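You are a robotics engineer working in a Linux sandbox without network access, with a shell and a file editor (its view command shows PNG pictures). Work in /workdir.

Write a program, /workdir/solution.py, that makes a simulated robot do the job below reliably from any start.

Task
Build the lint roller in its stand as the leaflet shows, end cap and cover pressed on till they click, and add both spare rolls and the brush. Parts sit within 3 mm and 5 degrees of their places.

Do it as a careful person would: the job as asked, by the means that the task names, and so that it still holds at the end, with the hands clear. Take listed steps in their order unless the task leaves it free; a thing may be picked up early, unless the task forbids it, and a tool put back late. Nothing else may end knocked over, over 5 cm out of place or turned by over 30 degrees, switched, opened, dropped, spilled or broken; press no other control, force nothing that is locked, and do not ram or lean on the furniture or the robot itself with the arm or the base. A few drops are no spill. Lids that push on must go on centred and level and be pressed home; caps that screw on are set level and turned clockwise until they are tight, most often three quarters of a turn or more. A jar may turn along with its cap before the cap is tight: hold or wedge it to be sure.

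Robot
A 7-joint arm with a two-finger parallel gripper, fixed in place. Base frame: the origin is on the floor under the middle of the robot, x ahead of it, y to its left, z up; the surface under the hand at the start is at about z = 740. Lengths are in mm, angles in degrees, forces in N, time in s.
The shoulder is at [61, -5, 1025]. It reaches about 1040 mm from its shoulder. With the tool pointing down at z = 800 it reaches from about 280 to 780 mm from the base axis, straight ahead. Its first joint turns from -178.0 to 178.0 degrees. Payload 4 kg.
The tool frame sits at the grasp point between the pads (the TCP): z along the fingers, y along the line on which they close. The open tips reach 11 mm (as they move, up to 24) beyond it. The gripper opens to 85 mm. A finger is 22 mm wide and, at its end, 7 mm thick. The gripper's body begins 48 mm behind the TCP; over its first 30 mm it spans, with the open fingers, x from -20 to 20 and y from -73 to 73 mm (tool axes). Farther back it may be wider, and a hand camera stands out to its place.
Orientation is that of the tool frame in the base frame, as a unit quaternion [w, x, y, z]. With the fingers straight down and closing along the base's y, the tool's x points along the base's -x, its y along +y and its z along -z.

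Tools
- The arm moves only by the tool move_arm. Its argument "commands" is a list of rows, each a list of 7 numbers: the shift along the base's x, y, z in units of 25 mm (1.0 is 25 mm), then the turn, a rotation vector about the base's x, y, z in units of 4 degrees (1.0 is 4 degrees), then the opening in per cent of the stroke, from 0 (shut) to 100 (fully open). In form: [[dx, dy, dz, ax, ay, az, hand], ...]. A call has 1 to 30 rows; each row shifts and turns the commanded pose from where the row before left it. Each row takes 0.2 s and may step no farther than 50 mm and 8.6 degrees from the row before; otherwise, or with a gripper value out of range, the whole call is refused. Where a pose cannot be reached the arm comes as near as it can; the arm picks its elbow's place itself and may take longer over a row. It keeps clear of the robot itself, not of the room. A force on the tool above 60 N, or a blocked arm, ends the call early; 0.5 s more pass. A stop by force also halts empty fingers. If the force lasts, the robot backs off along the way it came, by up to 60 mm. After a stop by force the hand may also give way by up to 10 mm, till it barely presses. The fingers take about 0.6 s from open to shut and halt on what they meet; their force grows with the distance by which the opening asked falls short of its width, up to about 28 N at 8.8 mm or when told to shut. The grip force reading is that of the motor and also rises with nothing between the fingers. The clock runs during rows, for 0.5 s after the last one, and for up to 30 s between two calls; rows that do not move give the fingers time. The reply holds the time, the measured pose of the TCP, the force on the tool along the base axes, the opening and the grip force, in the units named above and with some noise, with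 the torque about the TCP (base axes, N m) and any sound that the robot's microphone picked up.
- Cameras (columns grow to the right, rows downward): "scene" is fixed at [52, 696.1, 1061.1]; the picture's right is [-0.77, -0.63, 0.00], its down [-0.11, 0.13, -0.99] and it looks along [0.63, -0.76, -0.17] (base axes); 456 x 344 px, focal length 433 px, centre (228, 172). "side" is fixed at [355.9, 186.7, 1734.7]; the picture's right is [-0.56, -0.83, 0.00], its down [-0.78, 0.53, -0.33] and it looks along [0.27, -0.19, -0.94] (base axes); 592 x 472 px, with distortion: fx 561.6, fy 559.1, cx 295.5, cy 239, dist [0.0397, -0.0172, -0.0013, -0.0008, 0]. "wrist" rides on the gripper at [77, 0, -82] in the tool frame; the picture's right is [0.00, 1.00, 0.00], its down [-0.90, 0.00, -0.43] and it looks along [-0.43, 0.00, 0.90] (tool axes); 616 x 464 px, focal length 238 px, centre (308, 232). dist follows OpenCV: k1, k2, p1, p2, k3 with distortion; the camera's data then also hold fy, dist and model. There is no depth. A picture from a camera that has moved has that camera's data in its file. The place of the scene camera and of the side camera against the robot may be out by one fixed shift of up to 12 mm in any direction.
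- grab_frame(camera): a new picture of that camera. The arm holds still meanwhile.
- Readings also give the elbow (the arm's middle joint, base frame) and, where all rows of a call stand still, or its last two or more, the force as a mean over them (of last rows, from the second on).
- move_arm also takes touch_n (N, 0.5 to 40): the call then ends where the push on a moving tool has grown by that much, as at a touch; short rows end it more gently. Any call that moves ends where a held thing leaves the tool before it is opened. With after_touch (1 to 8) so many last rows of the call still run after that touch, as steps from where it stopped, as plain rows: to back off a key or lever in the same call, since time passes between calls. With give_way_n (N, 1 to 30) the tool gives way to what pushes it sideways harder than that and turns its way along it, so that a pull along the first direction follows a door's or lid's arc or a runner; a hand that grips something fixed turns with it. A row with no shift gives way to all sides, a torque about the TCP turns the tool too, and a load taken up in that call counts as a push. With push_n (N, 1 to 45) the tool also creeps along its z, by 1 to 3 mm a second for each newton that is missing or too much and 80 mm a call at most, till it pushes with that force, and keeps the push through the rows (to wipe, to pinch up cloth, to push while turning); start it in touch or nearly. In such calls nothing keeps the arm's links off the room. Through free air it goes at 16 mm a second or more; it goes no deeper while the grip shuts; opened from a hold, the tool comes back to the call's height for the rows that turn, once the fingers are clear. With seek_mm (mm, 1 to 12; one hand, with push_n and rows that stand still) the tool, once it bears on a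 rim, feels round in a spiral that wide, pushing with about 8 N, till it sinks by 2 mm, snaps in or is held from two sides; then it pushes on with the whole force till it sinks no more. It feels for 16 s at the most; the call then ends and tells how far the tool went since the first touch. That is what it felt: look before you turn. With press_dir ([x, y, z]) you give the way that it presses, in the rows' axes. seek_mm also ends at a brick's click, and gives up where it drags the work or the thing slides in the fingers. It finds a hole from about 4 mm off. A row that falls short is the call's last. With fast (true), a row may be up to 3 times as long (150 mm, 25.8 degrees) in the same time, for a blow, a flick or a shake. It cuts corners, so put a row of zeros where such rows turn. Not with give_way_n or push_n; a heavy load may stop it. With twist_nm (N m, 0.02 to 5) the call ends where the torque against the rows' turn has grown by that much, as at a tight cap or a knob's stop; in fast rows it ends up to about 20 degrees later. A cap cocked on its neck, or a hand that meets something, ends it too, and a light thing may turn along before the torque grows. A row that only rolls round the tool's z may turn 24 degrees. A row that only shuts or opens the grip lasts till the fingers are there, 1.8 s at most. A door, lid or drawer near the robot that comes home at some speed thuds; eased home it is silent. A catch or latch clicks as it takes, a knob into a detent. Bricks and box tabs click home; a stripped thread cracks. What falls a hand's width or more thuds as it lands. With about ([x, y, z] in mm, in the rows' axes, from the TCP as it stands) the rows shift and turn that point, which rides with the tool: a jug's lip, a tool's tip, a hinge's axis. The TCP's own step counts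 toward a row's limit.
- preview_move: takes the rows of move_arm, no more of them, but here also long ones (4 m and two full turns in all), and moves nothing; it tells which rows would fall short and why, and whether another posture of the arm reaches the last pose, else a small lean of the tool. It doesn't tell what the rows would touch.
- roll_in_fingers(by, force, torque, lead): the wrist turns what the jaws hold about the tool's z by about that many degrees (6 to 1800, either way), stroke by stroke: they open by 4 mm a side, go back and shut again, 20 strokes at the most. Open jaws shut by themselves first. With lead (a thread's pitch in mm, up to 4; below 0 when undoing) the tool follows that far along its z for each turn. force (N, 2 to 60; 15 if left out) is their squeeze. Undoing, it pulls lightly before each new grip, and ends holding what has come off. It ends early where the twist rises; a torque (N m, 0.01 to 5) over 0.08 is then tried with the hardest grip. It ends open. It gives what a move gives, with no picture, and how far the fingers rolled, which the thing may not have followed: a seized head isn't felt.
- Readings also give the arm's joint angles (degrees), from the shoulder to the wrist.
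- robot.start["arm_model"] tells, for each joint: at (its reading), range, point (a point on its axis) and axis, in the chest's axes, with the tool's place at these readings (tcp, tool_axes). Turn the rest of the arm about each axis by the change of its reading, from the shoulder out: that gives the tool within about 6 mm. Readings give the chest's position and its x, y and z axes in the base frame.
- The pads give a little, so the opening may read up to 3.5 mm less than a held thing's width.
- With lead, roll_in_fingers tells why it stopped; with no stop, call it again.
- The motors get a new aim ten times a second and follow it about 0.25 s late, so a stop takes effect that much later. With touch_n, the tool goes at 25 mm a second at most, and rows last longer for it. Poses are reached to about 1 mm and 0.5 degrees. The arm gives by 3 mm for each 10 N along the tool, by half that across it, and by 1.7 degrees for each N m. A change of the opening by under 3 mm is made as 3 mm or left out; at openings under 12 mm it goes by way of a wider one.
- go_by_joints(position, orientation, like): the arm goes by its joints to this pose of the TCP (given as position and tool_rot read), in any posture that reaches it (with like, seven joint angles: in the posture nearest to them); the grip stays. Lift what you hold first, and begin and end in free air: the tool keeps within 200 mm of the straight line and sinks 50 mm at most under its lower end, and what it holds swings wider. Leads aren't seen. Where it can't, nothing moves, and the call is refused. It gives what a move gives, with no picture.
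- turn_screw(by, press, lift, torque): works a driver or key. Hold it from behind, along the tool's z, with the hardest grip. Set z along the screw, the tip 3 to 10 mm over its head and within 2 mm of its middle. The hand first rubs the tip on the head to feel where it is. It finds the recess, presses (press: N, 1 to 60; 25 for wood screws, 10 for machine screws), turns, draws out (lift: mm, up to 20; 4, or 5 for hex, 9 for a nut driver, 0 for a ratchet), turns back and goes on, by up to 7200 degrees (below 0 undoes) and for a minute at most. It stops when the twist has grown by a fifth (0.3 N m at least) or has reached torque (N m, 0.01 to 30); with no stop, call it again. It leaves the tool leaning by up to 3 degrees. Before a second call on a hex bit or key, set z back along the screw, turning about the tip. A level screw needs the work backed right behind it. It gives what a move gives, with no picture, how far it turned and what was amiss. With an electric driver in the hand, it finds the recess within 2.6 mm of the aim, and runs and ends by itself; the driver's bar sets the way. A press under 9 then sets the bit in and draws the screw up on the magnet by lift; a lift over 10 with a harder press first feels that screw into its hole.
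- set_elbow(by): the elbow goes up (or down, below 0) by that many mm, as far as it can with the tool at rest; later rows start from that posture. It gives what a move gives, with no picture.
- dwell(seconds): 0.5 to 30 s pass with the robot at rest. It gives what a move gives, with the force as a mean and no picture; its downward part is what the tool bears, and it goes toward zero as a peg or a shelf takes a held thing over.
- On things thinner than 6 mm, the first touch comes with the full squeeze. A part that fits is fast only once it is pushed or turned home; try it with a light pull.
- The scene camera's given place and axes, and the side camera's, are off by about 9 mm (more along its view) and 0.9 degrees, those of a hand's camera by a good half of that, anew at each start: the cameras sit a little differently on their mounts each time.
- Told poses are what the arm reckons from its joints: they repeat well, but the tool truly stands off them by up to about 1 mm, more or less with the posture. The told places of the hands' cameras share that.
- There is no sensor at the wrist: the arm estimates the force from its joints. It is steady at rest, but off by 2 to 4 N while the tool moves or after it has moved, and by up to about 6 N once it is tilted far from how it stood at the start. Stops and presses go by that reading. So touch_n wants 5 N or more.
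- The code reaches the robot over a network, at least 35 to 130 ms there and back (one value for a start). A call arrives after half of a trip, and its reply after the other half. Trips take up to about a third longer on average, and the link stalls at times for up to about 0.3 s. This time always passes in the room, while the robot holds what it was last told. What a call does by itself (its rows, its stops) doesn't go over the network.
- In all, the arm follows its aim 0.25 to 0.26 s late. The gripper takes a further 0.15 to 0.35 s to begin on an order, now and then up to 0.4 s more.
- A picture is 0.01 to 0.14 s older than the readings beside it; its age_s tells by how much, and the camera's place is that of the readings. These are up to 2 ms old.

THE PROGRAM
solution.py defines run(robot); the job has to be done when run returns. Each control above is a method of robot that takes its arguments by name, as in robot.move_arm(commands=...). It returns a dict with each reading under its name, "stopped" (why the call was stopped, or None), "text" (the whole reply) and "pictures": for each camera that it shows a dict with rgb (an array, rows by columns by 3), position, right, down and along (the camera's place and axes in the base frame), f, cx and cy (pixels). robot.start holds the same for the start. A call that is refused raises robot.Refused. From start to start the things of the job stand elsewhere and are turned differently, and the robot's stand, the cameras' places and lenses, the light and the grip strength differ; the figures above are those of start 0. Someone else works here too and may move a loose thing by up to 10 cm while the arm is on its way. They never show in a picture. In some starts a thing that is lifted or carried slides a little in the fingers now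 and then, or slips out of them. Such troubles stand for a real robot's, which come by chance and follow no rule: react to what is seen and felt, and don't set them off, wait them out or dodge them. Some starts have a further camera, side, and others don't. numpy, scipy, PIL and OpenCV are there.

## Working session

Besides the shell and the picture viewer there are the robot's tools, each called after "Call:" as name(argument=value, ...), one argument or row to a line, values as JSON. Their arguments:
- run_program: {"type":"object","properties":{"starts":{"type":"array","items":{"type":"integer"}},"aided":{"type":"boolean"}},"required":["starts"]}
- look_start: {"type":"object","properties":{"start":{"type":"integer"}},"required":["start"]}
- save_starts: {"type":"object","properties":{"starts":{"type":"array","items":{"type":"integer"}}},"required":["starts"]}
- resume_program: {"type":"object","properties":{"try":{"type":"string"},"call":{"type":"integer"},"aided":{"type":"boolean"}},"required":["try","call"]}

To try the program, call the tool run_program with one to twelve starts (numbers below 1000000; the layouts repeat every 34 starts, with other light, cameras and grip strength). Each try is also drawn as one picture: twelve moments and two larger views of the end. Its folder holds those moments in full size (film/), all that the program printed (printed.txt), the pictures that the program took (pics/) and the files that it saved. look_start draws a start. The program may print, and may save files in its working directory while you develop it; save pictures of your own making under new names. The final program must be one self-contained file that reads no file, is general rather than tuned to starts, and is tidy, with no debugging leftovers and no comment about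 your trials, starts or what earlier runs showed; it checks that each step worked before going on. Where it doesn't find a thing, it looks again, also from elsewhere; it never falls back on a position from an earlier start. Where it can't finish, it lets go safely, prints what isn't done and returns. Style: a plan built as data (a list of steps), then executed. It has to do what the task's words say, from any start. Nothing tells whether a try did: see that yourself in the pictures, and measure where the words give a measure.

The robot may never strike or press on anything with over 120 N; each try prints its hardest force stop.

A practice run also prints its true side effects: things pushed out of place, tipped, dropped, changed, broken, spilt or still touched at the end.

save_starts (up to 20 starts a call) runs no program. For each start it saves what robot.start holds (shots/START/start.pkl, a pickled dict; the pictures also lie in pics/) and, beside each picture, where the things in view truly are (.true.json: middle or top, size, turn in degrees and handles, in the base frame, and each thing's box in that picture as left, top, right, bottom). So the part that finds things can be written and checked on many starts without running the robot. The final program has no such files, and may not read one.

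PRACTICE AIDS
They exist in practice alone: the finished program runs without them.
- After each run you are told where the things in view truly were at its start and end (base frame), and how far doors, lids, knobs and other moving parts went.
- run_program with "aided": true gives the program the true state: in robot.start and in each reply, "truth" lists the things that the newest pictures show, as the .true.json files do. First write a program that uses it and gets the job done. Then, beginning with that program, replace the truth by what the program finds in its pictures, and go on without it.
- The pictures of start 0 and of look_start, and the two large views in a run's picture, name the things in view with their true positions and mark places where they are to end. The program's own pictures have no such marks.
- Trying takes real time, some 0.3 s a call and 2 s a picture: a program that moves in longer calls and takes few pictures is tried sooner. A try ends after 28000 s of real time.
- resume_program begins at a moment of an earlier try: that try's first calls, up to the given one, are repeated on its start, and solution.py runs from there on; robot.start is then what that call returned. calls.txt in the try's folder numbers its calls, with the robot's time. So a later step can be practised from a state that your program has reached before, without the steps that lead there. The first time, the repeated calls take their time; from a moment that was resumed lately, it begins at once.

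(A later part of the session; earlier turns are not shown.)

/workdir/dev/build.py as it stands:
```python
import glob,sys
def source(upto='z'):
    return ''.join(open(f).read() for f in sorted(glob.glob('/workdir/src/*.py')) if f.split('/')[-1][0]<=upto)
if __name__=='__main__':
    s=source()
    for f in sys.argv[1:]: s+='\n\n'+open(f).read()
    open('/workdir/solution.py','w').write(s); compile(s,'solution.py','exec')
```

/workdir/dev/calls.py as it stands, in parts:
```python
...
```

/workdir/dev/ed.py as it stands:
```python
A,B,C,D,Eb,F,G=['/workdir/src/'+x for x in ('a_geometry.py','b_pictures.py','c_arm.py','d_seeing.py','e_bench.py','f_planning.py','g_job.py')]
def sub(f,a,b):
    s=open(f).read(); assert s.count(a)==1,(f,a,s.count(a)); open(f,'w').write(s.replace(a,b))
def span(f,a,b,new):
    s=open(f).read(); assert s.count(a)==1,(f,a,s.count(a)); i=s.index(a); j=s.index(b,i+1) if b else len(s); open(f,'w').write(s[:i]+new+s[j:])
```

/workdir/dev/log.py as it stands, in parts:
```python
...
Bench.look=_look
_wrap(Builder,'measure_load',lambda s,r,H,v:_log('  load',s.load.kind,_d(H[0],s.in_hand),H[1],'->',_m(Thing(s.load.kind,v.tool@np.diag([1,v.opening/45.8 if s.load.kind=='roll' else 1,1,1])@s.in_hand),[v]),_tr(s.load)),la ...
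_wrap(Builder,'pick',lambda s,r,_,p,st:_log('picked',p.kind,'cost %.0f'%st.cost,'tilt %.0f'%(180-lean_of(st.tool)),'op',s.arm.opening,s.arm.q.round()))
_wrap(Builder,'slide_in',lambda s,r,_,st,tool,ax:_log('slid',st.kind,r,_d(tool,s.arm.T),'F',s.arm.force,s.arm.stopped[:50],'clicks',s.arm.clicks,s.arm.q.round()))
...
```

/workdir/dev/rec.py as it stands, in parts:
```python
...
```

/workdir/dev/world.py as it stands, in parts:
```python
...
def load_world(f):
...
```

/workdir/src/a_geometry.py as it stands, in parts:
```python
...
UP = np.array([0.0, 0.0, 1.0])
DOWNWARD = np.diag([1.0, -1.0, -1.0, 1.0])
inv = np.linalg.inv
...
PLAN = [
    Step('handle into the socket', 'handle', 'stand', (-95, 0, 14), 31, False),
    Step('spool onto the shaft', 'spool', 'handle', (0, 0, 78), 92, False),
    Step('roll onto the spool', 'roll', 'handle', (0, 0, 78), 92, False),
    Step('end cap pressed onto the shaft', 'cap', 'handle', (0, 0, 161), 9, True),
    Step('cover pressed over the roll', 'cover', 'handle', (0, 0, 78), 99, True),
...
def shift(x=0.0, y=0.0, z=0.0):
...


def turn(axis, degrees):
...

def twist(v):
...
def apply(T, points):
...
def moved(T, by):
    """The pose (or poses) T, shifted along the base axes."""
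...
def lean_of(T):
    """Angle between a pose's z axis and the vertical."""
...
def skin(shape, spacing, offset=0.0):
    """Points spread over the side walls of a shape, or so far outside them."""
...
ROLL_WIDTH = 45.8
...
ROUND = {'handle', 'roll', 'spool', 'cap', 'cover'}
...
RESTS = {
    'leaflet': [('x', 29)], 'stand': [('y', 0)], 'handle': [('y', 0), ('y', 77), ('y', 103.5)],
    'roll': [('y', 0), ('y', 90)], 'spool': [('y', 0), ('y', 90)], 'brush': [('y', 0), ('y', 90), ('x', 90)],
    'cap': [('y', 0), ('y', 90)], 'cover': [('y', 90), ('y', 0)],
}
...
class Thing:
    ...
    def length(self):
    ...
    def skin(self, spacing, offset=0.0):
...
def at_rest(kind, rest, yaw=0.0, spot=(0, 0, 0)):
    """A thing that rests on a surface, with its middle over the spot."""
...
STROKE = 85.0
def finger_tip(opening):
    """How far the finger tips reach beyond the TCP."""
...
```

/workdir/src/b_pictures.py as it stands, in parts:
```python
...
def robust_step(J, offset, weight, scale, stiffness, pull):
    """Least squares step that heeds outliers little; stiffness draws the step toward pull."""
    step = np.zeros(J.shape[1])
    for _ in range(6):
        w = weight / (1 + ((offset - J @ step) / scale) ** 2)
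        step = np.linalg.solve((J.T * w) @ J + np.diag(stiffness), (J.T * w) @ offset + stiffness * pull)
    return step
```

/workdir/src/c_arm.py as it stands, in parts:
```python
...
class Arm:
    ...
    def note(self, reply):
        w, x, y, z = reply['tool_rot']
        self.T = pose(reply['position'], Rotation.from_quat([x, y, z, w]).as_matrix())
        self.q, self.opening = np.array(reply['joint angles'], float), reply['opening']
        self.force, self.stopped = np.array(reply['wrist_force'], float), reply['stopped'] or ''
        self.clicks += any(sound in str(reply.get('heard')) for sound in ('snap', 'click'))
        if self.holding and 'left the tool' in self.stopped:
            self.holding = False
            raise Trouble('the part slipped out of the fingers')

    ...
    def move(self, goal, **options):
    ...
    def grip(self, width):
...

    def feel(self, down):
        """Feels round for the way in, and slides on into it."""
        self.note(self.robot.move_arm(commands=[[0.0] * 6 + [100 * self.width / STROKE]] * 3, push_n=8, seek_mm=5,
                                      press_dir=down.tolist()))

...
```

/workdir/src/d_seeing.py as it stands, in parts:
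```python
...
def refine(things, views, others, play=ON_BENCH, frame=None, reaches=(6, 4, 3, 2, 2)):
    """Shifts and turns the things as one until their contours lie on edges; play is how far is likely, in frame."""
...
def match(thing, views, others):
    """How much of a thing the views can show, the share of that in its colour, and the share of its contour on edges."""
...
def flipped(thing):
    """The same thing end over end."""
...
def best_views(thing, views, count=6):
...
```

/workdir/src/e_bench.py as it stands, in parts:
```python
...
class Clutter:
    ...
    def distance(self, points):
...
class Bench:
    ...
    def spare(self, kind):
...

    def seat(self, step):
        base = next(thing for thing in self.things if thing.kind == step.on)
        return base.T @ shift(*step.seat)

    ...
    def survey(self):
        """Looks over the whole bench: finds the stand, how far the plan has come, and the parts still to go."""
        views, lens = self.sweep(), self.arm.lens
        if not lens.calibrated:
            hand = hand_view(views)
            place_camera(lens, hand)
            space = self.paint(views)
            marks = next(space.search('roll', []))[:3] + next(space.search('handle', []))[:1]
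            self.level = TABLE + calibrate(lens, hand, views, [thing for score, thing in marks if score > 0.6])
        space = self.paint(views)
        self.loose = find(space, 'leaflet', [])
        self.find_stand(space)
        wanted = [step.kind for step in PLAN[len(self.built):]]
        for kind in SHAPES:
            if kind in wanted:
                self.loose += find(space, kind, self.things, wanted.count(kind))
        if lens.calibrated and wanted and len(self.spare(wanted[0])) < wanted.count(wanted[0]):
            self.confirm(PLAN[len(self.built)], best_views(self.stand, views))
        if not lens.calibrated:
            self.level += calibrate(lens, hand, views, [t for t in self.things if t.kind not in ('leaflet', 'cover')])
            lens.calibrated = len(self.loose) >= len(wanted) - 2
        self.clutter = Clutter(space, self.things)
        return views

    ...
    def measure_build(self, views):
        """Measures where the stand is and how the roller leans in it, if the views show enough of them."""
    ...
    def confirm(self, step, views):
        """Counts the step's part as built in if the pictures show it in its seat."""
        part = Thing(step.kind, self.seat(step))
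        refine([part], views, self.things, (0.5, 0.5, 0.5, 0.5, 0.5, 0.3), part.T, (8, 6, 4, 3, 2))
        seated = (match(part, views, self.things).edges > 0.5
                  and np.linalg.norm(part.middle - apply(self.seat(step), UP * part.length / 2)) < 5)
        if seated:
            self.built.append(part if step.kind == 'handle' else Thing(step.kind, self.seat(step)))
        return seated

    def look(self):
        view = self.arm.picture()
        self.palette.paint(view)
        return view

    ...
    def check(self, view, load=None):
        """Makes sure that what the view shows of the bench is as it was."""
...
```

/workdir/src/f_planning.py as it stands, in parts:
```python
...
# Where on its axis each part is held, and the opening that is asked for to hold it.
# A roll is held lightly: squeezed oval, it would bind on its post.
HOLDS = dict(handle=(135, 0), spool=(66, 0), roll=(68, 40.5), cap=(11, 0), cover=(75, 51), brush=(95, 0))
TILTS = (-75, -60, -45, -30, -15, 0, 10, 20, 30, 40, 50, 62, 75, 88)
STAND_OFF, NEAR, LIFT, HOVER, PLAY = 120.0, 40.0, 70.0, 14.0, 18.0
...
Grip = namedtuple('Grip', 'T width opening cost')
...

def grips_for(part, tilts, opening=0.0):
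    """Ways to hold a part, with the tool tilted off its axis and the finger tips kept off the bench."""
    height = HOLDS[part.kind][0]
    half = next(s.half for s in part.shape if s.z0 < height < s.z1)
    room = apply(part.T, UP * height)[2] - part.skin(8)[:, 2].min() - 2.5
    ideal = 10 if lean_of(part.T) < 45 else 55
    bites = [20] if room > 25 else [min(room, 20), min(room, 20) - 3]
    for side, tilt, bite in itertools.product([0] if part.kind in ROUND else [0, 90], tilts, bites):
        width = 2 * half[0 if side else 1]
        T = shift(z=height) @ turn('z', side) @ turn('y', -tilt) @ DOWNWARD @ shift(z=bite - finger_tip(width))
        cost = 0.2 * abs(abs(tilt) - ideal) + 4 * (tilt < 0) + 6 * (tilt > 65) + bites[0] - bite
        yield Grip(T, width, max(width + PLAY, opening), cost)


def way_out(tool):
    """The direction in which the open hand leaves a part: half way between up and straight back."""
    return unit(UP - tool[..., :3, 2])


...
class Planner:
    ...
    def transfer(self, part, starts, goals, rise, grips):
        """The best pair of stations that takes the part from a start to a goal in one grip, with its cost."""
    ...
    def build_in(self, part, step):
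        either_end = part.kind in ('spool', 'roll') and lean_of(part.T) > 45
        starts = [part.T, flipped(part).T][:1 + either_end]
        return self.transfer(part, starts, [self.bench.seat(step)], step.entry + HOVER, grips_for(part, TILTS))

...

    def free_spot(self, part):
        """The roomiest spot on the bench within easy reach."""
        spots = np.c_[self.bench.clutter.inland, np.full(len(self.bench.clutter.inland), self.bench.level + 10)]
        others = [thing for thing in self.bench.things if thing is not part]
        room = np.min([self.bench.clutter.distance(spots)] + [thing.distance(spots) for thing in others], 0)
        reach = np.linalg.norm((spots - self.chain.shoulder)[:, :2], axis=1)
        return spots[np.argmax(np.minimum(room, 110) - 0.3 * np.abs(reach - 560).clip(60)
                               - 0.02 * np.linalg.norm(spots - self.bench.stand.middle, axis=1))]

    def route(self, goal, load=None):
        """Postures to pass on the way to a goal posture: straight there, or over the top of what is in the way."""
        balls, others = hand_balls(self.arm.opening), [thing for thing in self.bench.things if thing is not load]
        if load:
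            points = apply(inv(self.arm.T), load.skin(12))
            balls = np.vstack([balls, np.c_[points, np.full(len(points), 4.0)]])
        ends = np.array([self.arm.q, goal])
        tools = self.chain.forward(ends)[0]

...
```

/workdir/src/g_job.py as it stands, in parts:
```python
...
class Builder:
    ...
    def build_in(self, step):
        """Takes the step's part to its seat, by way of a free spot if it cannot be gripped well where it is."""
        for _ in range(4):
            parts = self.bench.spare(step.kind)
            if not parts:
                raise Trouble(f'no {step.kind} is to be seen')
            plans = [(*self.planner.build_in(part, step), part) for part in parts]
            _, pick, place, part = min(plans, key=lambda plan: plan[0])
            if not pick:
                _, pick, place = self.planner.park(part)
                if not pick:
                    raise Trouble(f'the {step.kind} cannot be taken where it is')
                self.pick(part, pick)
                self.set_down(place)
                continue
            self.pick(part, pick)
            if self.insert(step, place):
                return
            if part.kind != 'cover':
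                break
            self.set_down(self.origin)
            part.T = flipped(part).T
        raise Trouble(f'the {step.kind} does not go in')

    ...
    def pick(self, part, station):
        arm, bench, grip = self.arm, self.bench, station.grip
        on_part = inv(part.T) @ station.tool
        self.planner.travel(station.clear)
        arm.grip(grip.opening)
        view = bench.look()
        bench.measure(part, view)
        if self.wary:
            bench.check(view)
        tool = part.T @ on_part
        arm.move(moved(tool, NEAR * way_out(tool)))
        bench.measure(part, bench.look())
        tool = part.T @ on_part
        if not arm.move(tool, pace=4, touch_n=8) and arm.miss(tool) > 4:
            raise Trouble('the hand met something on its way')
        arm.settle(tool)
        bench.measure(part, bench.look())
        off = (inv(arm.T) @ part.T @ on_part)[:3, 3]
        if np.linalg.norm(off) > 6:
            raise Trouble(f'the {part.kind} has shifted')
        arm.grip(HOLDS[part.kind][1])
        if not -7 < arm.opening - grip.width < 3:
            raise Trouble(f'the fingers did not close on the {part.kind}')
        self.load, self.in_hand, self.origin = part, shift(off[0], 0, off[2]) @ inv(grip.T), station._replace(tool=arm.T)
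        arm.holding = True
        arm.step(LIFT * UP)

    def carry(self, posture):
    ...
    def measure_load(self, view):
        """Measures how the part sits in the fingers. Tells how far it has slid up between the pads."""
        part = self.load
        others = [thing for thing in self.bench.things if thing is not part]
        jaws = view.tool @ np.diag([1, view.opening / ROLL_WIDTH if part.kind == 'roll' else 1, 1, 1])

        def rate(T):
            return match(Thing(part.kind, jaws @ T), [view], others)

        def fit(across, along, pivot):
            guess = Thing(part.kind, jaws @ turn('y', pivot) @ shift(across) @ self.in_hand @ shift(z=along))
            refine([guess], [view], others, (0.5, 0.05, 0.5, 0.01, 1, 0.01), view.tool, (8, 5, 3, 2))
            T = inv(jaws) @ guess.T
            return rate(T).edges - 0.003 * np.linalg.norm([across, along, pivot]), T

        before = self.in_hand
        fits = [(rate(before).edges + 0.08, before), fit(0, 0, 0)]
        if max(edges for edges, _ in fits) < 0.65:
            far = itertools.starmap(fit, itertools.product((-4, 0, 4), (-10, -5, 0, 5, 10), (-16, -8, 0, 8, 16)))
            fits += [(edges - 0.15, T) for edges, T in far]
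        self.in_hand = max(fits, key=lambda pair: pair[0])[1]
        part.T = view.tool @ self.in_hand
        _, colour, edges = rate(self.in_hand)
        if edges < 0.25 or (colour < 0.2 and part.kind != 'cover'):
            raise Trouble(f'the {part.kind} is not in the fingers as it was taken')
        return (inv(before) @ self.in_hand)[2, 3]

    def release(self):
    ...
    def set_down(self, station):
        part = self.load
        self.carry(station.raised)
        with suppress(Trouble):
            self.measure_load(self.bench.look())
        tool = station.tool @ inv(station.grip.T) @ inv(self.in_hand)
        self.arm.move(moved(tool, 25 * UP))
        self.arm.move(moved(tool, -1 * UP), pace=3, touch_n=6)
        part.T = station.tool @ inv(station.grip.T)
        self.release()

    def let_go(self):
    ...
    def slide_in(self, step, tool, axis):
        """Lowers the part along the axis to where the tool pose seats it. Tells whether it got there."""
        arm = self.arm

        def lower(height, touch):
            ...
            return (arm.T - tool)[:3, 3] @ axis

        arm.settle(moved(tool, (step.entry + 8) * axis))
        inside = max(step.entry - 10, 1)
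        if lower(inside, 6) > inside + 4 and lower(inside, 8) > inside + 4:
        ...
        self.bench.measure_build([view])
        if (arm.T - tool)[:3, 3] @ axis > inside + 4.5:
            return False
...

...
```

```bash
cd /workdir/dev; cat > e.py <<'E'
from ed import *
# grip force
sub(C,"""        self.force, self.stopped = np.array(reply['wrist_force'], float), reply['stopped'] or ''
""","""        self.force, self.squeeze = np.array(reply['wrist_force'], float), reply['grip_force']
        self.stopped = reply['stopped'] or ''
""")
sub(C,"""    def feel(self, down):""",'''    def grip_lightly(self, width, force):
        """Grips a soft thing, and grips again wider or tighter until the squeeze is near the force."""
        self.grip(width)
        for _ in range(4):
            if abs(self.squeeze - force) < 1.2:
                return
            width += np.clip((self.squeeze - force) / 2.4, -1.2, 1.2)
            self.grip(width + 8)
            self.grip(width)

    def feel(self, down):''')
sub(F,"""# A roll is held lightly: squeezed oval, it would bind on its post.
HOLDS = dict(handle=(135, 0), spool=(66, 0), roll=(68, 40.5), cap=(11, 0), cover=(75, 51), brush=(95, 0))
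""","""# A roll is held with no more than ROLL_SQUEEZE: pressed oval, it would bind on its post.
HOLDS = dict(handle=(135, 0), spool=(66, 0), roll=(68, 42), cap=(11, 0), cover=(75, 51), brush=(95, 0))
ROLL_SQUEEZE = 3.2
""")
sub(G,"""        arm.grip(HOLDS[part.kind][1])
""","""        if part.kind == 'roll':
            arm.grip_lightly(HOLDS['roll'][1], ROLL_SQUEEZE)
        else:
            arm.grip(HOLDS[part.kind][1])
""")
sub(G,"view.opening / ROLL_WIDTH if","(view.opening + 0.5) / ROLL_WIDTH if")
# entry
sub(G,"inside = max(step.entry - 10, 1)","inside = max(step.entry - 16, 1)")
sub(G,"""        if (arm.T - tool)[:3, 3] @ axis > inside + 4.5:""","""        if (arm.T - tool)[:3, 3] @ axis > inside + 6:""")
span(G,"        self.carry(station.raised)\n        for _ in range(3):","        self.release()\n        view, part.T","""        taken = self.in_hand
        self.carry(station.raised)
        for attempt in range(3):
            view = bench.look()
            self.measure_load(view)
            bench.measure_build([view])
            if self.wary:
                bench.check(view, part)
            seat = bench.seat(step)
            tool, axis = seat @ turn('z', station.spin) @ inv(self.in_hand), seat[:3, 2]
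            if self.slide_in(step, tool, axis):
                break
            arm.move(moved(tool, (step.entry + HOVER) * axis), pace=10)
            if attempt == 2 or np.linalg.norm((self.in_hand - taken)[:3, 3]) > 10:
                return False
""")
# either way up
span(G,"        for _ in range(4):\n            parts","            if not parts:","""        for _ in range(6):
            parts = self.bench.next_for(step)
""")
sub(G,"""            if part.kind != 'cover':
                break
""","""            if part.kind not in ('cap', 'cover'):
                break
""")
sub(G,'''        """Takes the step's part to its seat, by way of a free spot if it cannot be gripped well where it is."""''',
'''        """Takes the step's part to its seat, by way of a free spot if it cannot be gripped well where it is.

        A cap or cover that does not go on is tried the other way round.
        """''')
# parking
span(F,"def grips_for(","\n\ndef way_out",'''def grips_for(part, height, tilts, opening=0.0):
    """Ways to hold a part at a height on its axis, with the tool tilted off it and the finger tips kept off the bench."""
    half = next(s.half for s in part.shape if s.z0 < height < s.z1)
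    room = apply(part.T, UP * height)[2] - part.skin(8)[:, 2].min() - 2.5
    ideal = 10 if lean_of(part.T) < 45 else 55
    bites = [20] if room > 25 else [min(room, 20), min(room, 20) - 3]
    for side, tilt, bite in itertools.product([0] if part.kind in ROUND else [0, 90], tilts, bites):
        width, slant = 2 * half[0 if side else 1], min(abs(tilt), 180 - abs(tilt))
        T = shift(z=height) @ turn('z', side) @ turn('y', -tilt) @ DOWNWARD @ shift(z=bite - finger_tip(width))
        cost = 0.2 * abs(slant - ideal) + 4 * (tilt < 0) + 6 * (slant > 65) + bites[0] - bite
        yield Grip(T, width, max(width + PLAY, opening), cost)
''')
span(F,"        return self.transfer(part, starts, [self.bench.seat(step)]","    def free_spot",'''        grips = grips_for(part, HOLDS[part.kind][0], TILTS)
        return self.transfer(part, starts, [self.bench.seat(step)], step.entry + HOVER, grips)

    def park(self, part):
        """A transfer to a free spot, for a part that cannot be built in from where and how it is.

        A part that is not upright is gripped near either end, askew if need be, and is laid down turned.
        """
        hold, spot, upright = HOLDS[part.kind][0], self.free_spot(part), lean_of(part.T) < 45
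        goals = [at_rest(part.kind, rest, yaw, spot).T for rest in RESTS[part.kind] if upright == (rest[1] == 0)
                 for yaw in range(0, 360, 360 if upright and part.kind in ROUND else 30)]
        if upright:
            return self.transfer(part, [part.T], goals, LIFT, grips_for(part, hold, TILTS))
        plans = []
        for height, tilts in ((hold, np.arange(30, 91, 12)), (part.length - hold, np.arange(102, 151, 12))):
            point = apply(part.T, UP * height)
            starts = [shift(*point) @ turn('z', skew) @ shift(*-point) @ part.T for skew in (0, -13, 13, -26, 26)]
            plans.append(self.transfer(part, starts, goals, LIFT, grips_for(part, height, [*tilts, *-tilts], STROKE)))
        return min(plans, key=lambda plan: plan[0])

''')
span(F,"        spots = np.c_[self.bench.clutter.inland","    def route",'''        bench = self.bench
        spots = np.c_[bench.clutter.inland, np.full(len(bench.clutter.inland), bench.level)]
        obstacles = [bench.clutter, *(thing for thing in bench.things if thing is not part)]
        room = np.min([obstacle.distance(spots + 10 * UP) for obstacle in obstacles], 0)
        reach = np.linalg.norm((spots - self.chain.shoulder)[:, :2], axis=1)
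        return spots[np.argmax(np.minimum(room, 110) - 0.3 * np.abs(reach - 560).clip(60)
                               - 0.02 * np.linalg.norm(spots - bench.stand.middle, axis=1))]

''')
# perched parts
sub(Eb,"""            self.confirm(PLAN[len(self.built)], best_views(self.stand, views))
""","""            step, closest = PLAN[len(self.built)], best_views(self.stand, views)
            if not self.confirm(step, closest):
                self.find_perched(step, closest)
""")
sub(Eb,"""    def seat(self, step):""",'''    def next_for(self, step):
        """The parts to choose from for a step: one that is perched over the seat, or else all of its kind."""
        mouth = apply(self.seat(step), step.entry * UP)
        return [part for part in self.spare(step.kind) if part.distance(mouth) < 5] or self.spare(step.kind)

    def seat(self, step):''')
sub(Eb,"""    def look(self):""",'''    def find_perched(self, step, views):
        """Looks for the step's part caught on the top of its post or in the mouth of its hole."""
        mouth, guesses = self.seat(step) @ shift(z=step.entry), []
        for x, y in itertools.product((-18, 0, 18), repeat=2):
            guesses.append(Thing(step.kind, mouth @ twist([0, 0, -5, x, y, 0])))
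            refine(guesses[-1:], views, self.things, (3, 3, 3, 8, 8, 2), guesses[-1].T, (10, 8, 6, 4, 3, 2))
        edges, part = max(((match(guess, views, self.things).edges, guess) for guess in guesses), key=lambda pair: pair[0])
        if edges > 0.55:
            self.loose.append(part)

    def look(self):''')
sub(Eb,"match(part, views, self.things).edges > 0.5\n","match(part, views, self.things).edges > (0.4 if part.kind == 'cover' else 0.5)\n")
E
python3 e.py; cat tp.py; cat t.py; cat > q.py <<'E'
from world import *
arm,b,P=load_world('w52.pkl'); part=b.spare('cover')[0]
for pt in (part,flipped(part)):
    b.loose[-1]=pt
    t=time.time(); c,pk,pl=P.park(pt); print(c,time.time()-t,pk and (180-lean_of(pk.tool),pk.raised.round(),pl.part[:3,3],pl.part[:3,2]))
    if pk:
        q=Thing('cover',pl.part); b.loose[-1]=q; print('  then',P.build_in(q,PLAN[4])[0])
for kind,step in (('cap',3),('cover',4)):
    pt=flipped(at_rest(kind,('y',0),0,(420,420,b.level))); b.loose[-1]=pt; b.built=b.built[:step]+b.built[step:]*0; 
    t=time.time(); print(kind,P.build_in(pt,PLAN[step])[0]); c,pk,pl=P.park(pt); print(c,time.time()-t,pk and (180-lean_of(pk.tool),pk.raised.round(),pl.part[:3,3],pl.part[:3,2]))
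    if pk:
        q=Thing(kind,pl.part); b.loose[-1]=q; print('  then',P.build_in(q,PLAN[step])[0])
E
python3 q.py
```

```text
from replay import *
def world(s):
    level,th,cl,start,q=pickle.load(open(f'w{s}.pkl','rb'))
    arm=Arm(types.SimpleNamespace(start=start)); arm.q=q; arm.T=arm.chain.forward(q[None])[0][0]; b=Bench(arm); b.level=level; th=[Thing(*t) for t in th]; b.stand=th[0]; b.loose=th[1:]
    b.clutter=Clutter.__new__(Clutter); b.clutter.__dict__=cl
    return arm,b,Planner(arm,b)
def desc(arm,st):
    z=st.tool[:3,2]; return '%.0f/t%.0f'%(st.cost,np.degrees(np.arccos(-z[2])))
if __name__=='__main__':
  for s in sys.argv[1:]:
    arm,b,P=world(s); t0=time.time(); print(s,end=' ')
    def go(q,load=None):
        try: r=P.route(q,load); n=len({tuple(x) for x in r}-{tuple(arm.q)})
        except Trouble: n='X'
        arm.q=q; arm.T=arm.chain.forward(q[None])[0][0]; return n
    for step in PLAN:
        for k in range(2):
            c=[(P.build_in(p,step),p) for p in b.loose if p.kind==step.kind]; (cost,pick,place),p=min(c,key=lambda x:x[0][0])
            if pick: break
            cost,pick,place=P.park(p); print('PARK',p.kind,cost,pick and desc(arm,pick),end=' ')
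            if not pick: break
            p.T=place.part
        if not pick: print('FAIL',step.kind,end=' ')
        else:
            arm.opening=pick.grip.opening; a=go(pick.clear); arm.q=pick.raised; arm.T=moved(pick.tool,UP*LIFT); p.T=moved(p.T,UP*LIFT); arm.opening=pick.grip.width; c=go(place.raised,p); arm.q=place.clear; arm.T=arm.chain.forward(arm.q[None])[0][0]
            print(step.kind[:3],desc(arm,pick),desc(arm,place),f'[{a}{c}]',end=' ')
        p.T=b.seat(step); b.loose.remove(p); b.built.append(p)
    print('%.0fs'%(time.time()-t0),flush=True)
from replay import *
ims=[]
for f in sys.argv[1:]:
    R=Replay(f); arm=Arm(R); b=Bench(arm); t0=time.time(); V=b.survey(); th=true_things(R.seen.values())
    print(f,'level %.1f'%b.level,end=' ')
    for t in b.things:
        if t.kind=='leaflet': print('leaf',end=' '); continue
        o=min([o for o in th if o.kind==t.kind],key=lambda o:np.linalg.norm(o.middle-t.middle))
        e=np.linalg.norm((o.T-t.T)[:3,3]); print('%s%.1f%s'%(t.kind[:2],e,'!!!' if e>3 else ''),end=' ')
        if t.kind=='cover': print('ev %.3f'%open_end_first(t,V),end=' ')
    print(len(b.things),'%.0fs'%(time.time()-t0))
    ims.append(topmap(b)); pickle.dump((b.level,[(t.kind,t.T) for t in b.things],b.clutter.__dict__,R.start,arm.q),open(f'w{f.split("start")[1]}.pkl','wb'))

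35.39301890705525 1.6759073734283447 (np.float64(48.000214353372144), array([ 83.,  73.,  25.,  38.,  -2.,  27., -30.]), array([386.62, 377.63, 766.55]), array([0., 1., 0.]))
  then 86.58928318434386
39.39301890705541 1.7265479564666748 (np.float64(48.00021435337217), array([ 83.,  73.,  25.,  38.,  -2.,  27., -30.]), array([386.62, 483.23, 766.55]), array([-0., -1.,  0.]))
  then 83.09489394833324
cap inf
60.25646888390896 1.9914531707763672 (np.float64(41.99999999999997), array([77., 48.,  7., 94., 51., 51., 53.]), array([386.62, 422.73, 758.32]), array([0., 1., 0.]))
  then 106.86276965024712
cover inf
29.11855010954686 2.4743168354034424 (np.float64(30.0), array([61., 54., -2., 58., 25., 87., 47.]), array([386.62, 377.63, 766.55]), array([0., 1., 0.]))
  then 72.09907729466488
```

```bash
cd /workdir; sed -i "s/'op',s.arm.opening,/'op',s.arm.opening,s.arm.squeeze,'ask %.1f'%s.arm.width,/; s#v.opening/45.8#(v.opening+.5)/45.8#" dev/log.py
python3 dev/build.py dev/log.py dev/rec.py
```

```text
(no output)
```

Call:
run_program(
  starts=[49,51,52,54,55,47,58,60,62,63,66,67],
  aided=true,
)

```text
start 49: the program ran to its end; ended at 631 s after 458 calls; force stops 0; side effects: none; picture: runs/023_start49/film.png
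truly, at the start (base frame, mm): roller stand middle [639.0, 6.0, 767.0], turned 89.0 degrees; roller handle middle [525.0, 292.0, 825.0], turned 69.0 degrees; spool middle [622.0, 198.0, 781.0], turned 170.0 degrees; sticky roll middle [533.0, -54.0, 780.0], turned 0.0 degrees; sticky roll middle [501.0, -186.0, 780.0], turned 131.0 degrees; sticky roll middle [735.0, -236.0, 780.0], turned 175.0 degrees; clothes brush middle [718.0, -31.0, 795.0], turned 11.0 degrees; end cap middle [532.0, 20.0, 748.0], turned -49.0 degrees; roller cover middle [737.0, 119.0, 767.0], turned 61.0 degrees; handle block middle [690.0, 200.0, 755.0], turned -90.0 degrees; sock peg middle [527.0, 453.0, 779.0], turned -90.0 degrees; sock peg middle [583.0, 453.0, 779.0], turned -90.0 degrees; airer post middle [700.0, 445.0, 847.0], turned -90.0 degrees; sock peg middle [527.0, 505.0, 779.0], turned -90.0 degrees; sock peg middle [583.0, 505.0, 779.0], turned -90.0 degrees; post block middle [700.0, 445.0, 760.0], turned -90.0 degrees
truly, at the end (base frame, mm): roller stand middle [639.0, 6.0, 767.0], turned 89.0 degrees; roller handle middle [637.0, -89.0, 839.0], turned 19.0 degrees; spool middle [637.0, -89.0, 873.0], turned 161.0 degrees; sticky roll middle [639.0, -16.0, 794.0], turned 17.0 degrees; sticky roll middle [637.0, -89.0, 872.0], turned 129.0 degrees; sticky roll middle [639.0, 49.0, 794.0], turned -76.0 degrees; clothes brush middle [641.0, 111.0, 809.0], turned 89.0 degrees; end cap middle [637.0, -89.0, 923.0], turned -125.0 degrees; roller cover middle [637.0, -89.0, 885.0], turned 128.0 degrees; handle block middle [690.0, 200.0, 755.0], turned -90.0 degrees; leaflet middle [891.0, -11.0, 873.0], turned -91.0 degrees; airer post middle [700.0, 445.0, 847.0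], turned -90.0 degrees; sock peg middle [583.0, 453.0, 779.0], turned -90.0 degrees; post block middle [700.0, 445.0, 760.0], turned -90.0 degrees; sock peg middle [527.0, 453.0, 779.0], turned -90.0 degrees; sock peg middle [583.0, 505.0, 779.0], turned -90.0 degrees
handle into the socket: the part slipped out of the fingers
handle into the socket: the handle does not go in
spare roll onto the second peg: the part slipped out of the fingers
The lint roller is built.

start 51: the program ran to its end; ended at 373 s after 266 calls; force stops 0; side effects: none; picture: runs/023_start51/film.png
truly, at the start (base frame, mm): roller stand middle [625.0, -109.0, 767.0], turned -88.0 degrees; roller handle middle [626.0, 237.0, 825.0], turned -77.0 degrees; spool middle [541.0, -56.0, 781.0], turned 118.0 degrees; sticky roll middle [729.0, -321.0, 780.0], turned 33.0 degrees; sticky roll middle [600.0, -350.0, 780.0], turned -132.0 degrees; sticky roll middle [518.0, -204.0, 780.0], turned 28.0 degrees; clothes brush middle [497.0, -385.0, 795.0], turned -129.0 degrees; end cap middle [745.0, -143.0, 748.0], turned -54.0 degrees; roller cover middle [536.0, 105.0, 767.0], turned -117.0 degrees; sock peg middle [527.0, 353.0, 779.0], turned -90.0 degrees; handle block middle [690.0, 100.0, 755.0], turned -90.0 degrees; sock peg middle [583.0, 353.0, 779.0], turned -90.0 degrees; sock peg middle [527.0, 405.0, 779.0], turned -90.0 degrees
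truly, at the end (base frame, mm): roller stand middle [625.0, -109.0, 767.0], turned -88.0 degrees; roller handle middle [621.0, -14.0, 839.0], turned -102.0 degrees; spool middle [621.0, -14.0, 873.0], turned 146.0 degrees; sticky roll middle [626.0, -151.0, 794.0], turned -26.0 degrees; sticky roll middle [624.0, -87.0, 794.0], turned -102.0 degrees; sticky roll middle [622.0, -14.0, 872.0], turned 59.0 degrees; clothes brush middle [628.0, -213.0, 809.0], turned -88.0 degrees; end cap middle [621.0, -14.0, 923.0], turned -37.0 degrees; roller cover middle [621.0, -14.0, 885.0], turned 152.0 degrees; leaflet middle [893.0, -105.0, 873.0], turned -92.0 degrees; handle block middle [690.0, 100.0, 755.0], turned -90.0 degrees
The lint roller is built.

start 52: the program ran to its end; ended at 713 s after 501 calls; force stops 0; side effects: none; picture: runs/023_start52/film.png
truly, at the start (base frame, mm): roller stand middle [512.0, 517.0, 767.0], turned 120.0 degrees; roller handle middle [246.0, 625.0, 825.0], turned 33.0 degrees; spool middle [373.0, 369.0, 781.0], turned -111.0 degrees; sticky roll middle [515.0, 289.0, 780.0], turned 1.0 degrees; sticky roll middle [672.0, 288.0, 780.0], turned -4.0 degrees; sticky roll middle [687.0, 390.0, 780.0], turned -147.0 degrees; clothes brush middle [309.0, 551.0, 795.0], turned 161.0 degrees; end cap middle [411.0, 422.0, 748.0], turned 58.0 degrees; roller cover middle [402.0, 837.0, 767.0], turned 6.0 degrees; sock peg middle [88.0, 728.0, 779.0], turned -45.0 degrees; sock peg middle [51.0, 765.0, 779.0], turned -45.0 degrees; sock peg middle [127.0, 768.0, 779.0], turned -45.0 degrees; sock peg middle [91.0, 805.0, 779.0], turned -45.0 degrees; peg block middle [71.0, 785.0, 758.0], turned -45.0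 degrees; sock peg middle [14.0, 802.0, 779.0], turned -45.0 degrees; sock peg middle [54.0, 841.0, 779.0], turned -45.0 degrees
truly, at the end (base frame, mm): roller stand middle [512.0, 517.0, 767.0], turned 120.0 degrees; roller handle middle [560.0, 435.0, 839.0], turned 7.0 degrees; spool middle [560.0, 435.0, 873.0], turned -104.0 degrees; sticky roll middle [560.0, 435.0, 872.0], turned 17.0 degrees; sticky roll middle [490.0, 554.0, 794.0], turned -109.0 degrees; sticky roll middle [522.0, 498.0, 794.0], turned 106.0 degrees; clothes brush middle [459.0, 606.0, 809.0], turned -59.0 degrees; end cap middle [560.0, 435.0, 923.0], turned 45.0 degrees; roller cover middle [560.0, 435.0, 885.0], turned -122.0 degrees; leaflet middle [659.0, 653.0, 873.0], turned -43.0 degrees; handle block middle [382.0, 665.0, 755.0], turned -45.0 degrees; airer post middle [216.0, 845.0, 847.0], turned -45.0 degrees; post block middle [216.0, 845.0, 760.0], turned -45.0 degrees; sock peg middle [127.0, 768.0, 779.0], turned -45.0 degrees
roll onto the spool: the part slipped out of the fingers
cover pressed over the roll: the part slipped out of the fingers
cover pressed over the roll: the part slipped out of the fingers
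spare roll onto the first peg: the part slipped out of the fingers
spare roll onto the first peg: the part slipped out of the fingers
The lint roller is built.

start 54: the program ran to its end; ended at 412 s after 300 calls; force stops 0; side effects: none; picture: runs/023_start54/film.png
truly, at the start (base frame, mm): roller stand middle [614.0, -58.0, 767.0], turned -91.0 degrees; roller handle middle [684.0, 207.0, 825.0], turned 40.0 degrees; spool middle [516.0, 19.0, 781.0], turned -155.0 degrees; sticky roll middle [506.0, -59.0, 780.0], turned -3.0 degrees; sticky roll middle [630.0, -301.0, 780.0], turned -67.0 degrees; sticky roll middle [744.0, -325.0, 780.0], turned -140.0 degrees; clothes brush middle [467.0, -289.0, 795.0], turned 106.0 degrees; end cap middle [468.0, 92.0, 748.0], turned -78.0 degrees; roller cover middle [521.0, 240.0, 767.0], turned -77.0 degrees
truly, at the end (base frame, mm): roller stand middle [614.0, -58.0, 767.0], turned -91.0 degrees; roller handle middle [615.0, 37.0, 839.0], turned 25.0 degrees; spool middle [615.0, 37.0, 873.0], turned -111.0 degrees; sticky roll middle [614.0, -36.0, 794.0], turned -47.0 degrees; sticky roll middle [615.0, 36.0, 872.0], turned -49.0 degrees; sticky roll middle [613.0, -101.0, 794.0], turned -80.0 degrees; clothes brush middle [612.0, -162.0, 809.0], turned 90.0 degrees; end cap middle [615.0, 37.0, 923.0], turned -94.0 degrees; roller cover middle [615.0, 37.0, 885.0], turned 104.0 degrees; leaflet middle [809.0, -65.0, 873.0], turned -91.0 degrees; handle block middle [647.0, 160.0, 755.0], turned -94.0 degrees
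roll onto the spool: the part slipped out of the fingers
The lint roller is built.

start 55: the program ran to its end; ended at 440 s after 316 calls; force stops 0; side effects: none; picture: runs/023_start55/film.png
truly, at the start (base frame, mm): roller stand middle [600.0, -73.0, 767.0], turned -86.0 degrees; roller handle middle [498.0, 21.0, 825.0], turned 79.0 degrees; spool middle [595.0, 217.0, 781.0], turned 179.0 degrees; sticky roll middle [488.0, -154.0, 780.0], turned 90.0 degrees; sticky roll middle [756.0, -333.0, 780.0], turned -95.0 degrees; sticky roll middle [697.0, -187.0, 780.0], turned 15.0 degrees; clothes brush middle [508.0, -249.0, 795.0], turned 20.0 degrees; end cap middle [442.0, -72.0, 748.0], turned -6.0 degrees; roller cover middle [693.0, 263.0, 767.0], turned 67.0 degrees; handle block middle [640.0, 150.0, 755.0], turned -90.0 degrees; airer post middle [650.0, 395.0, 847.0], turned -90.0 degrees; sock peg middle [533.0, 403.0, 779.0], turned -90.0 degrees; sock peg middle [477.0, 403.0, 779.0], turned -90.0 degrees; post block middle [650.0, 395.0, 760.0], turned -90.0 degrees; sock peg middle [533.0, 455.0, 779.0], turned -90.0 degrees; sock peg middle [477.0, 455.0, 779.0], turned -90.0 degrees
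truly, at the end (base frame, mm): roller stand middle [600.0, -73.0, 767.0], turned -86.0 degrees; roller handle middle [593.0, 22.0, 839.0], turned 84.0 degrees; spool middle [593.0, 23.0, 873.0], turned 125.0 degrees; sticky roll middle [599.0, -51.0, 794.0], turned 34.0 degrees; sticky roll middle [604.0, -115.0, 794.0], turned 0.0 degrees; sticky roll middle [593.0, 23.0, 872.0], turned 35.0 degrees; clothes brush middle [608.0, -176.0, 809.0], turned 94.0 degrees; end cap middle [593.0, 22.0, 923.0], turned 14.0 degrees; roller cover middle [593.0, 22.0, 885.0], turned 143.0 degrees; leaflet middle [837.0, -60.0, 873.0], turned -90.0 degrees; handle block middle [640.0, 150.0, 755.0], turned -90.0 degrees
spare roll onto the first peg: the roll is not where it was
The lint roller is built.

start 47: the program ran to its end; ended at 390 s after 295 calls; force stops 0; side effects: none; picture: runs/023_start47/film.png
truly, at the start (base frame, mm): roller stand middle [765.0, -127.0, 767.0], turned -85.0 degrees; roller handle middle [722.0, 85.0, 825.0], turned 38.0 degrees; spool middle [640.0, 140.0, 781.0], turned 40.0 degrees; sticky roll middle [639.0, -231.0, 780.0], turned 98.0 degrees; sticky roll middle [616.0, -106.0, 780.0], turned 174.0 degrees; sticky roll middle [694.0, -324.0, 780.0], turned 98.0 degrees; clothes brush middle [602.0, 74.0, 795.0], turned -86.0 degrees; end cap middle [644.0, -8.0, 748.0], turned 73.0 degrees; roller cover middle [781.0, 212.0, 767.0], turned 140.0 degrees; sock peg middle [627.0, 353.0, 779.0], turned -90.0 degrees; sock peg middle [627.0, 405.0, 779.0], turned -90.0 degrees; sock peg middle [627.0, 457.0, 779.0], turned -90.0 degrees; sock peg middle [683.0, 353.0, 779.0], turned -90.0 degrees; peg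 block middle [655.0, 405.0, 758.0], turned -90.0 degrees; sock peg middle [683.0, 405.0, 779.0], turned -90.0 degrees; sock peg middle [683.0, 457.0, 779.0], turned -90.0 degrees
truly, at the end (base frame, mm): roller stand middle [765.0, -127.0, 767.0], turned -85.0 degrees; roller handle middle [757.0, -33.0, 839.0], turned 29.0 degrees; spool middle [757.0, -33.0, 873.0], turned 18.0 degrees; sticky roll middle [763.0, -106.0, 794.0], turned 84.0 degrees; sticky roll middle [769.0, -171.0, 794.0], turned 138.0 degrees; sticky roll middle [758.0, -33.0, 872.0], turned 134.0 degrees; clothes brush middle [775.0, -231.0, 809.0], turned -85.0 degrees; end cap middle [757.0, -33.0, 923.0], turned 29.0 degrees; roller cover middle [757.0, -33.0, 885.0], turned -114.0 degrees; leaflet middle [966.0, -157.0, 873.0], turned -90.0 degrees; handle block middle [790.0, 100.0, 755.0], turned -90.0 degrees
spare roll onto the first peg: the part slipped out of the fingers
The lint roller is built.

start 58: the program ran to its end; ended at 410 s after 300 calls; force stops 0; side effects: none; picture: runs/023_start58/film.png
truly, at the start (base frame, mm): roller stand middle [624.0, -122.0, 767.0], turned -91.0 degrees; roller handle middle [519.0, 214.0, 825.0], turned 130.0 degrees; spool middle [531.0, -60.0, 781.0], turned 126.0 degrees; sticky roll middle [691.0, -320.0, 780.0], turned -87.0 degrees; sticky roll middle [527.0, -325.0, 780.0], turned 58.0 degrees; sticky roll middle [733.0, -105.0, 780.0], turned -123.0 degrees; clothes brush middle [533.0, 96.0, 795.0], turned -100.0 degrees; end cap middle [505.0, -197.0, 748.0], turned -38.0 degrees; roller cover middle [752.0, 226.0, 767.0], turned 45.0 degrees; sock peg middle [527.0, 353.0, 779.0],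 turned -90.0 degrees; sock peg middle [527.0, 405.0, 779.0], turned -90.0 degrees; sock peg middle [527.0, 457.0, 779.0], turned -90.0 degrees; sock peg middle [583.0, 353.0, 779.0], turned -90.0 degrees; sock peg middle [583.0, 405.0, 779.0], turned -90.0 degrees; peg block middle [555.0, 405.0, 758.0], turned -90.0 degrees; sock peg middle [583.0, 457.0, 779.0], turned -90.0 degrees
truly, at the end (base frame, mm): roller stand middle [624.0, -122.0, 767.0], turned -91.0 degrees; roller handle middle [626.0, -27.0, 839.0], turned 96.0 degrees; spool middle [626.0, -27.0, 873.0], turned 145.0 degrees; sticky roll middle [624.0, -100.0, 794.0], turned -15.0 degrees; sticky roll middle [626.0, -28.0, 872.0], turned 86.0 degrees; sticky roll middle [623.0, -166.0, 794.0], turned 146.0 degrees; clothes brush middle [622.0, -226.0, 809.0], turned -91.0 degrees; end cap middle [626.0, -27.0, 923.0], turned -12.0 degrees; roller cover middle [626.0, -27.0, 885.0], turned -116.0 degrees; leaflet middle [890.0, -117.0, 873.0], turned -92.0 degrees; handle block middle [690.0, 100.0, 755.0], turned -90.0 degrees
The lint roller is built.

start 60: the program ran to its end; ended at 351 s after 264 calls; force stops 0; side effects: none; picture: runs/023_start60/film.png
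truly, at the start (base frame, mm): roller stand middle [617.0, 24.0, 767.0], turned 178.0 degrees; roller handle middle [529.0, 204.0, 825.0], turned -163.0 degrees; spool middle [512.0, 104.0, 781.0], turned 1.0 degrees; sticky roll middle [563.0, -102.0, 780.0], turned -172.0 degrees; sticky roll middle [845.0, -246.0, 780.0], turned -155.0 degrees; sticky roll middle [653.0, -83.0, 780.0], turned -136.0 degrees; clothes brush middle [687.0, -210.0, 795.0], turned -51.0 degrees; end cap middle [642.0, 398.0, 748.0], turned -84.0 degrees; roller cover middle [734.0, 148.0, 767.0], turned 135.0 degrees
truly, at the end (base frame, mm): roller stand middle [617.0, 24.0, 767.0], turned 178.0 degrees; roller handle middle [712.0, 20.0, 839.0], turned 166.0 degrees; spool middle [712.0, 20.0, 873.0], turned -43.0 degrees; sticky roll middle [573.0, 25.0, 794.0], turned -144.0 degrees; sticky roll middle [638.0, 23.0, 794.0], turned 173.0 degrees; sticky roll middle [712.0, 20.0, 872.0], turned -124.0 degrees; clothes brush middle [512.0, 27.0, 809.0], turned -2.0 degrees; end cap middle [712.0, 20.0, 923.0], turned -116.0 degrees; roller cover middle [712.0, 20.0, 885.0], turned -107.0 degrees; handle block middle [690.0, 250.0, 755.0], turned -90.0 degrees; leaflet middle [894.0, 48.0, 873.0], turned -89.0 degrees
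The lint roller is built.

start 62: the program ran to its end; ended at 560 s after 357 calls; force stops 0; side effects: none; picture: runs/023_start62/film.png
truly, at the start (base frame, mm): roller stand middle [735.0, -46.0, 767.0], turned -90.0 degrees; roller handle middle [635.0, 110.0, 825.0], turned 168.0 degrees; spool middle [681.0, 240.0, 781.0], turned -108.0 degrees; sticky roll middle [622.0, -214.0, 780.0], turned 57.0 degrees; sticky roll middle [638.0, -318.0, 780.0], turned -47.0 degrees; sticky roll middle [752.0, -270.0, 780.0], turned 0.0 degrees; clothes brush middle [824.0, -37.0, 795.0], turned -79.0 degrees; end cap middle [654.0, 4.0, 748.0], turned 91.0 degrees; roller cover middle [632.0, -109.0, 767.0], turned -88.0 degrees; sock peg middle [627.0, 403.0, 779.0], turned -90.0 degrees; sock peg middle [627.0, 455.0, 779.0], turned -90.0 degrees; sock peg middle [683.0, 403.0, 779.0], turned -90.0 degrees; sock peg middle [627.0, 507.0, 779.0], turned -90.0 degrees; peg block middle [655.0, 455.0, 758.0], turned -90.0 degrees; sock peg middle [683.0, 455.0, 779.0], turned -90.0 degrees
truly, at the end (base frame, mm): roller stand middle [735.0, -46.0, 767.0], turned -90.0 degrees; roller handle middle [735.0, 49.0, 839.0], turned 150.0 degrees; spool middle [735.0, 49.0, 873.0], turned -127.0 degrees; sticky roll middle [735.0, -89.0, 794.0], turned 135.0 degrees; sticky roll middle [736.0, 49.0, 872.0], turned -25.0 degrees; sticky roll middle [734.0, -24.0, 794.0], turned 61.0 degrees; clothes brush middle [736.0, -150.0, 809.0], turned -90.0 degrees; end cap middle [735.0, 49.0, 923.0], turned 117.0 degrees; roller cover middle [735.0, 49.0, 885.0], turned 147.0 degrees; leaflet middle [982.0, -40.0, 873.0], turned -91.0 degrees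; handle block middle [790.0, 150.0, 755.0], turned -90.0 degrees
spare roll onto the first peg: the part slipped out of the fingers
The lint roller is built.

start 63: the program ran to its end; ended at 410 s after 293 calls; force stops 0; side effects: none; picture: runs/023_start63/film.png
truly, at the start (base frame, mm): roller stand middle [672.0, 7.0, 767.0], turned -91.0 degrees; roller handle middle [578.0, 209.0, 825.0], turned -103.0 degrees; spool middle [769.0, 44.0, 781.0], turned 124.0 degrees; sticky roll middle [555.0, -122.0, 780.0], turned 144.0 degrees; sticky roll middle [690.0, -207.0, 780.0], turned -139.0 degrees; sticky roll middle [577.0, 106.0, 780.0], turned 117.0 degrees; clothes brush middle [556.0, -22.0, 795.0], turned 95.0 degrees; end cap middle [564.0, 388.0, 748.0], turned 168.0 degrees; roller cover middle [720.0, 366.0, 767.0], turned -130.0 degrees; sock peg middle [577.0, 503.0, 779.0], turned -90.0 degrees; sock peg middle [577.0, 555.0, 779.0], turned -90.0 degrees; sock peg middle [633.0, 503.0, 779.0], turned -90.0 degrees; peg block middle [605.0, 555.0, 758.0], turned -90.0 degrees; sock peg middle [633.0, 555.0, 779.0], turned -90.0 degrees; sock peg middle [577.0, 607.0, 779.0], turned -90.0 degrees
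truly, at the end (base frame, mm): roller stand middle [672.0, 7.0, 767.0], turned -91.0 degrees; roller handle middle [673.0, 101.0, 839.0], turned -118.0 degrees; spool middle [673.0, 101.0, 873.0], turned 137.0 degrees; sticky roll middle [672.0, 28.0, 794.0], turned 144.0 degrees; sticky roll middle [673.0, 101.0, 872.0], turned -109.0 degrees; sticky roll middle [671.0, -36.0, 794.0], turned 86.0 degrees; clothes brush middle [670.0, -98.0, 809.0], turned 90.0 degrees; end cap middle [673.0, 101.0, 923.0], turned 152.0 degrees; roller cover middle [673.0, 101.0, 885.0], turned 118.0 degrees; leaflet middle [918.0, 81.0, 873.0], turned -91.0 degrees; handle block middle [740.0, 250.0, 755.0], turned -90.0 degrees
spare roll onto the first peg: the roll is not where it was
The lint roller is built.

start 66: the program ran to its end; ended at 660 s after 505 calls; force stops 0; side effects: none; picture: runs/023_start66/film.png
truly, at the start (base frame, mm): roller stand middle [776.0, -52.0, 767.0], turned 106.0 degrees; roller handle middle [847.0, 341.0, 825.0], turned -75.0 degrees; spool middle [660.0, -1.0, 781.0], turned 12.0 degrees; sticky roll middle [602.0, -271.0, 780.0], turned 2.0 degrees; sticky roll middle [649.0, -69.0, 780.0], turned 9.0 degrees; sticky roll middle [694.0, -241.0, 780.0], turned -102.0 degrees; clothes brush middle [661.0, -155.0, 795.0], turned -149.0 degrees; end cap middle [612.0, 171.0, 748.0], turned 88.0 degrees; roller cover middle [613.0, 280.0, 767.0], turned 71.0 degrees
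truly, at the end (base frame, mm): roller stand middle [776.0, -52.0, 767.0], turned 106.0 degrees; roller handle middle [802.0, -143.0, 839.0], turned -89.0 degrees; spool middle [802.0, -143.0, 873.0], turned -64.0 degrees; sticky roll middle [803.0, -144.0, 872.0], turned 16.0 degrees; sticky roll middle [649.0, -69.0, 780.0], turned 9.0 degrees; sticky roll middle [694.0, -241.0, 780.0], turned -102.0 degrees; clothes brush middle [661.0, -155.0, 795.0], turned -149.0 degrees; end cap middle [802.0, -143.0, 923.0], turned 14.0 degrees; roller cover middle [804.0, -144.0, 885.0], turned 166.0 degrees; leaflet middle [982.0, -83.0, 873.0], turned -88.0 degrees
cover pressed over the roll: the cover did not click
cover pressed over the roll: the cover did not click
cover pressed over the roll: the cover did not click
cover pressed over the roll: the cover did not click
cover pressed over the roll: the cover did not click
cover pressed over the roll: the cover did not click
cover pressed over the roll: the cover did not click
Not done: cover pressed over the roll; spare roll onto the first peg; spare roll onto the second peg; brush head down into the slot

start 67: the program ran to its end; ended at 436 s after 308 calls; force stops 0; side effects: none; picture: runs/023_start67/film.png
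truly, at the start (base frame, mm): roller stand middle [696.0, -104.0, 767.0], turned -91.0 degrees; roller handle middle [585.0, 175.0, 825.0], turned -146.0 degrees; spool middle [793.0, 245.0, 781.0], turned -19.0 degrees; sticky roll middle [515.0, 80.0, 780.0], turned -33.0 degrees; sticky roll middle [558.0, -75.0, 780.0], turned -96.0 degrees; sticky roll middle [782.0, 48.0, 780.0], turned 10.0 degrees; clothes brush middle [604.0, -2.0, 795.0], turned -60.0 degrees; end cap middle [584.0, -159.0, 748.0], turned 111.0 degrees; roller cover middle [582.0, 301.0, 767.0], turned -85.0 degrees; handle block middle [740.0, 150.0, 755.0], turned -90.0 degrees; sock peg middle [577.0, 403.0, 779.0], turned -90.0 degrees; sock peg middle [633.0, 403.0, 779.0], turned -90.0 degrees
truly, at the end (base frame, mm): roller stand middle [696.0, -104.0, 767.0], turned -91.0 degrees; roller handle middle [698.0, -9.0, 839.0], turned -162.0 degrees; spool middle [698.0, -10.0, 873.0], turned -29.0 degrees; sticky roll middle [697.0, -9.0, 872.0], turned -28.0 degrees; sticky roll middle [696.0, -82.0, 794.0], turned -124.0 degrees; sticky roll middle [695.0, -148.0, 794.0], turned -80.0 degrees; clothes brush middle [693.0, -209.0, 809.0], turned -91.0 degrees; end cap middle [698.0, -9.0, 923.0], turned 156.0 degrees; roller cover middle [698.0, -9.0, 885.0], turned 179.0 degrees; leaflet middle [925.0, -121.0, 873.0], turned -90.0 degrees; handle block middle [740.0, 150.0, 755.0], turned -90.0 degrees
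roll onto the spool: the part slipped out of the fingers
spare roll onto the first peg: the part slipped out of the fingers
The lint roller is built.
```

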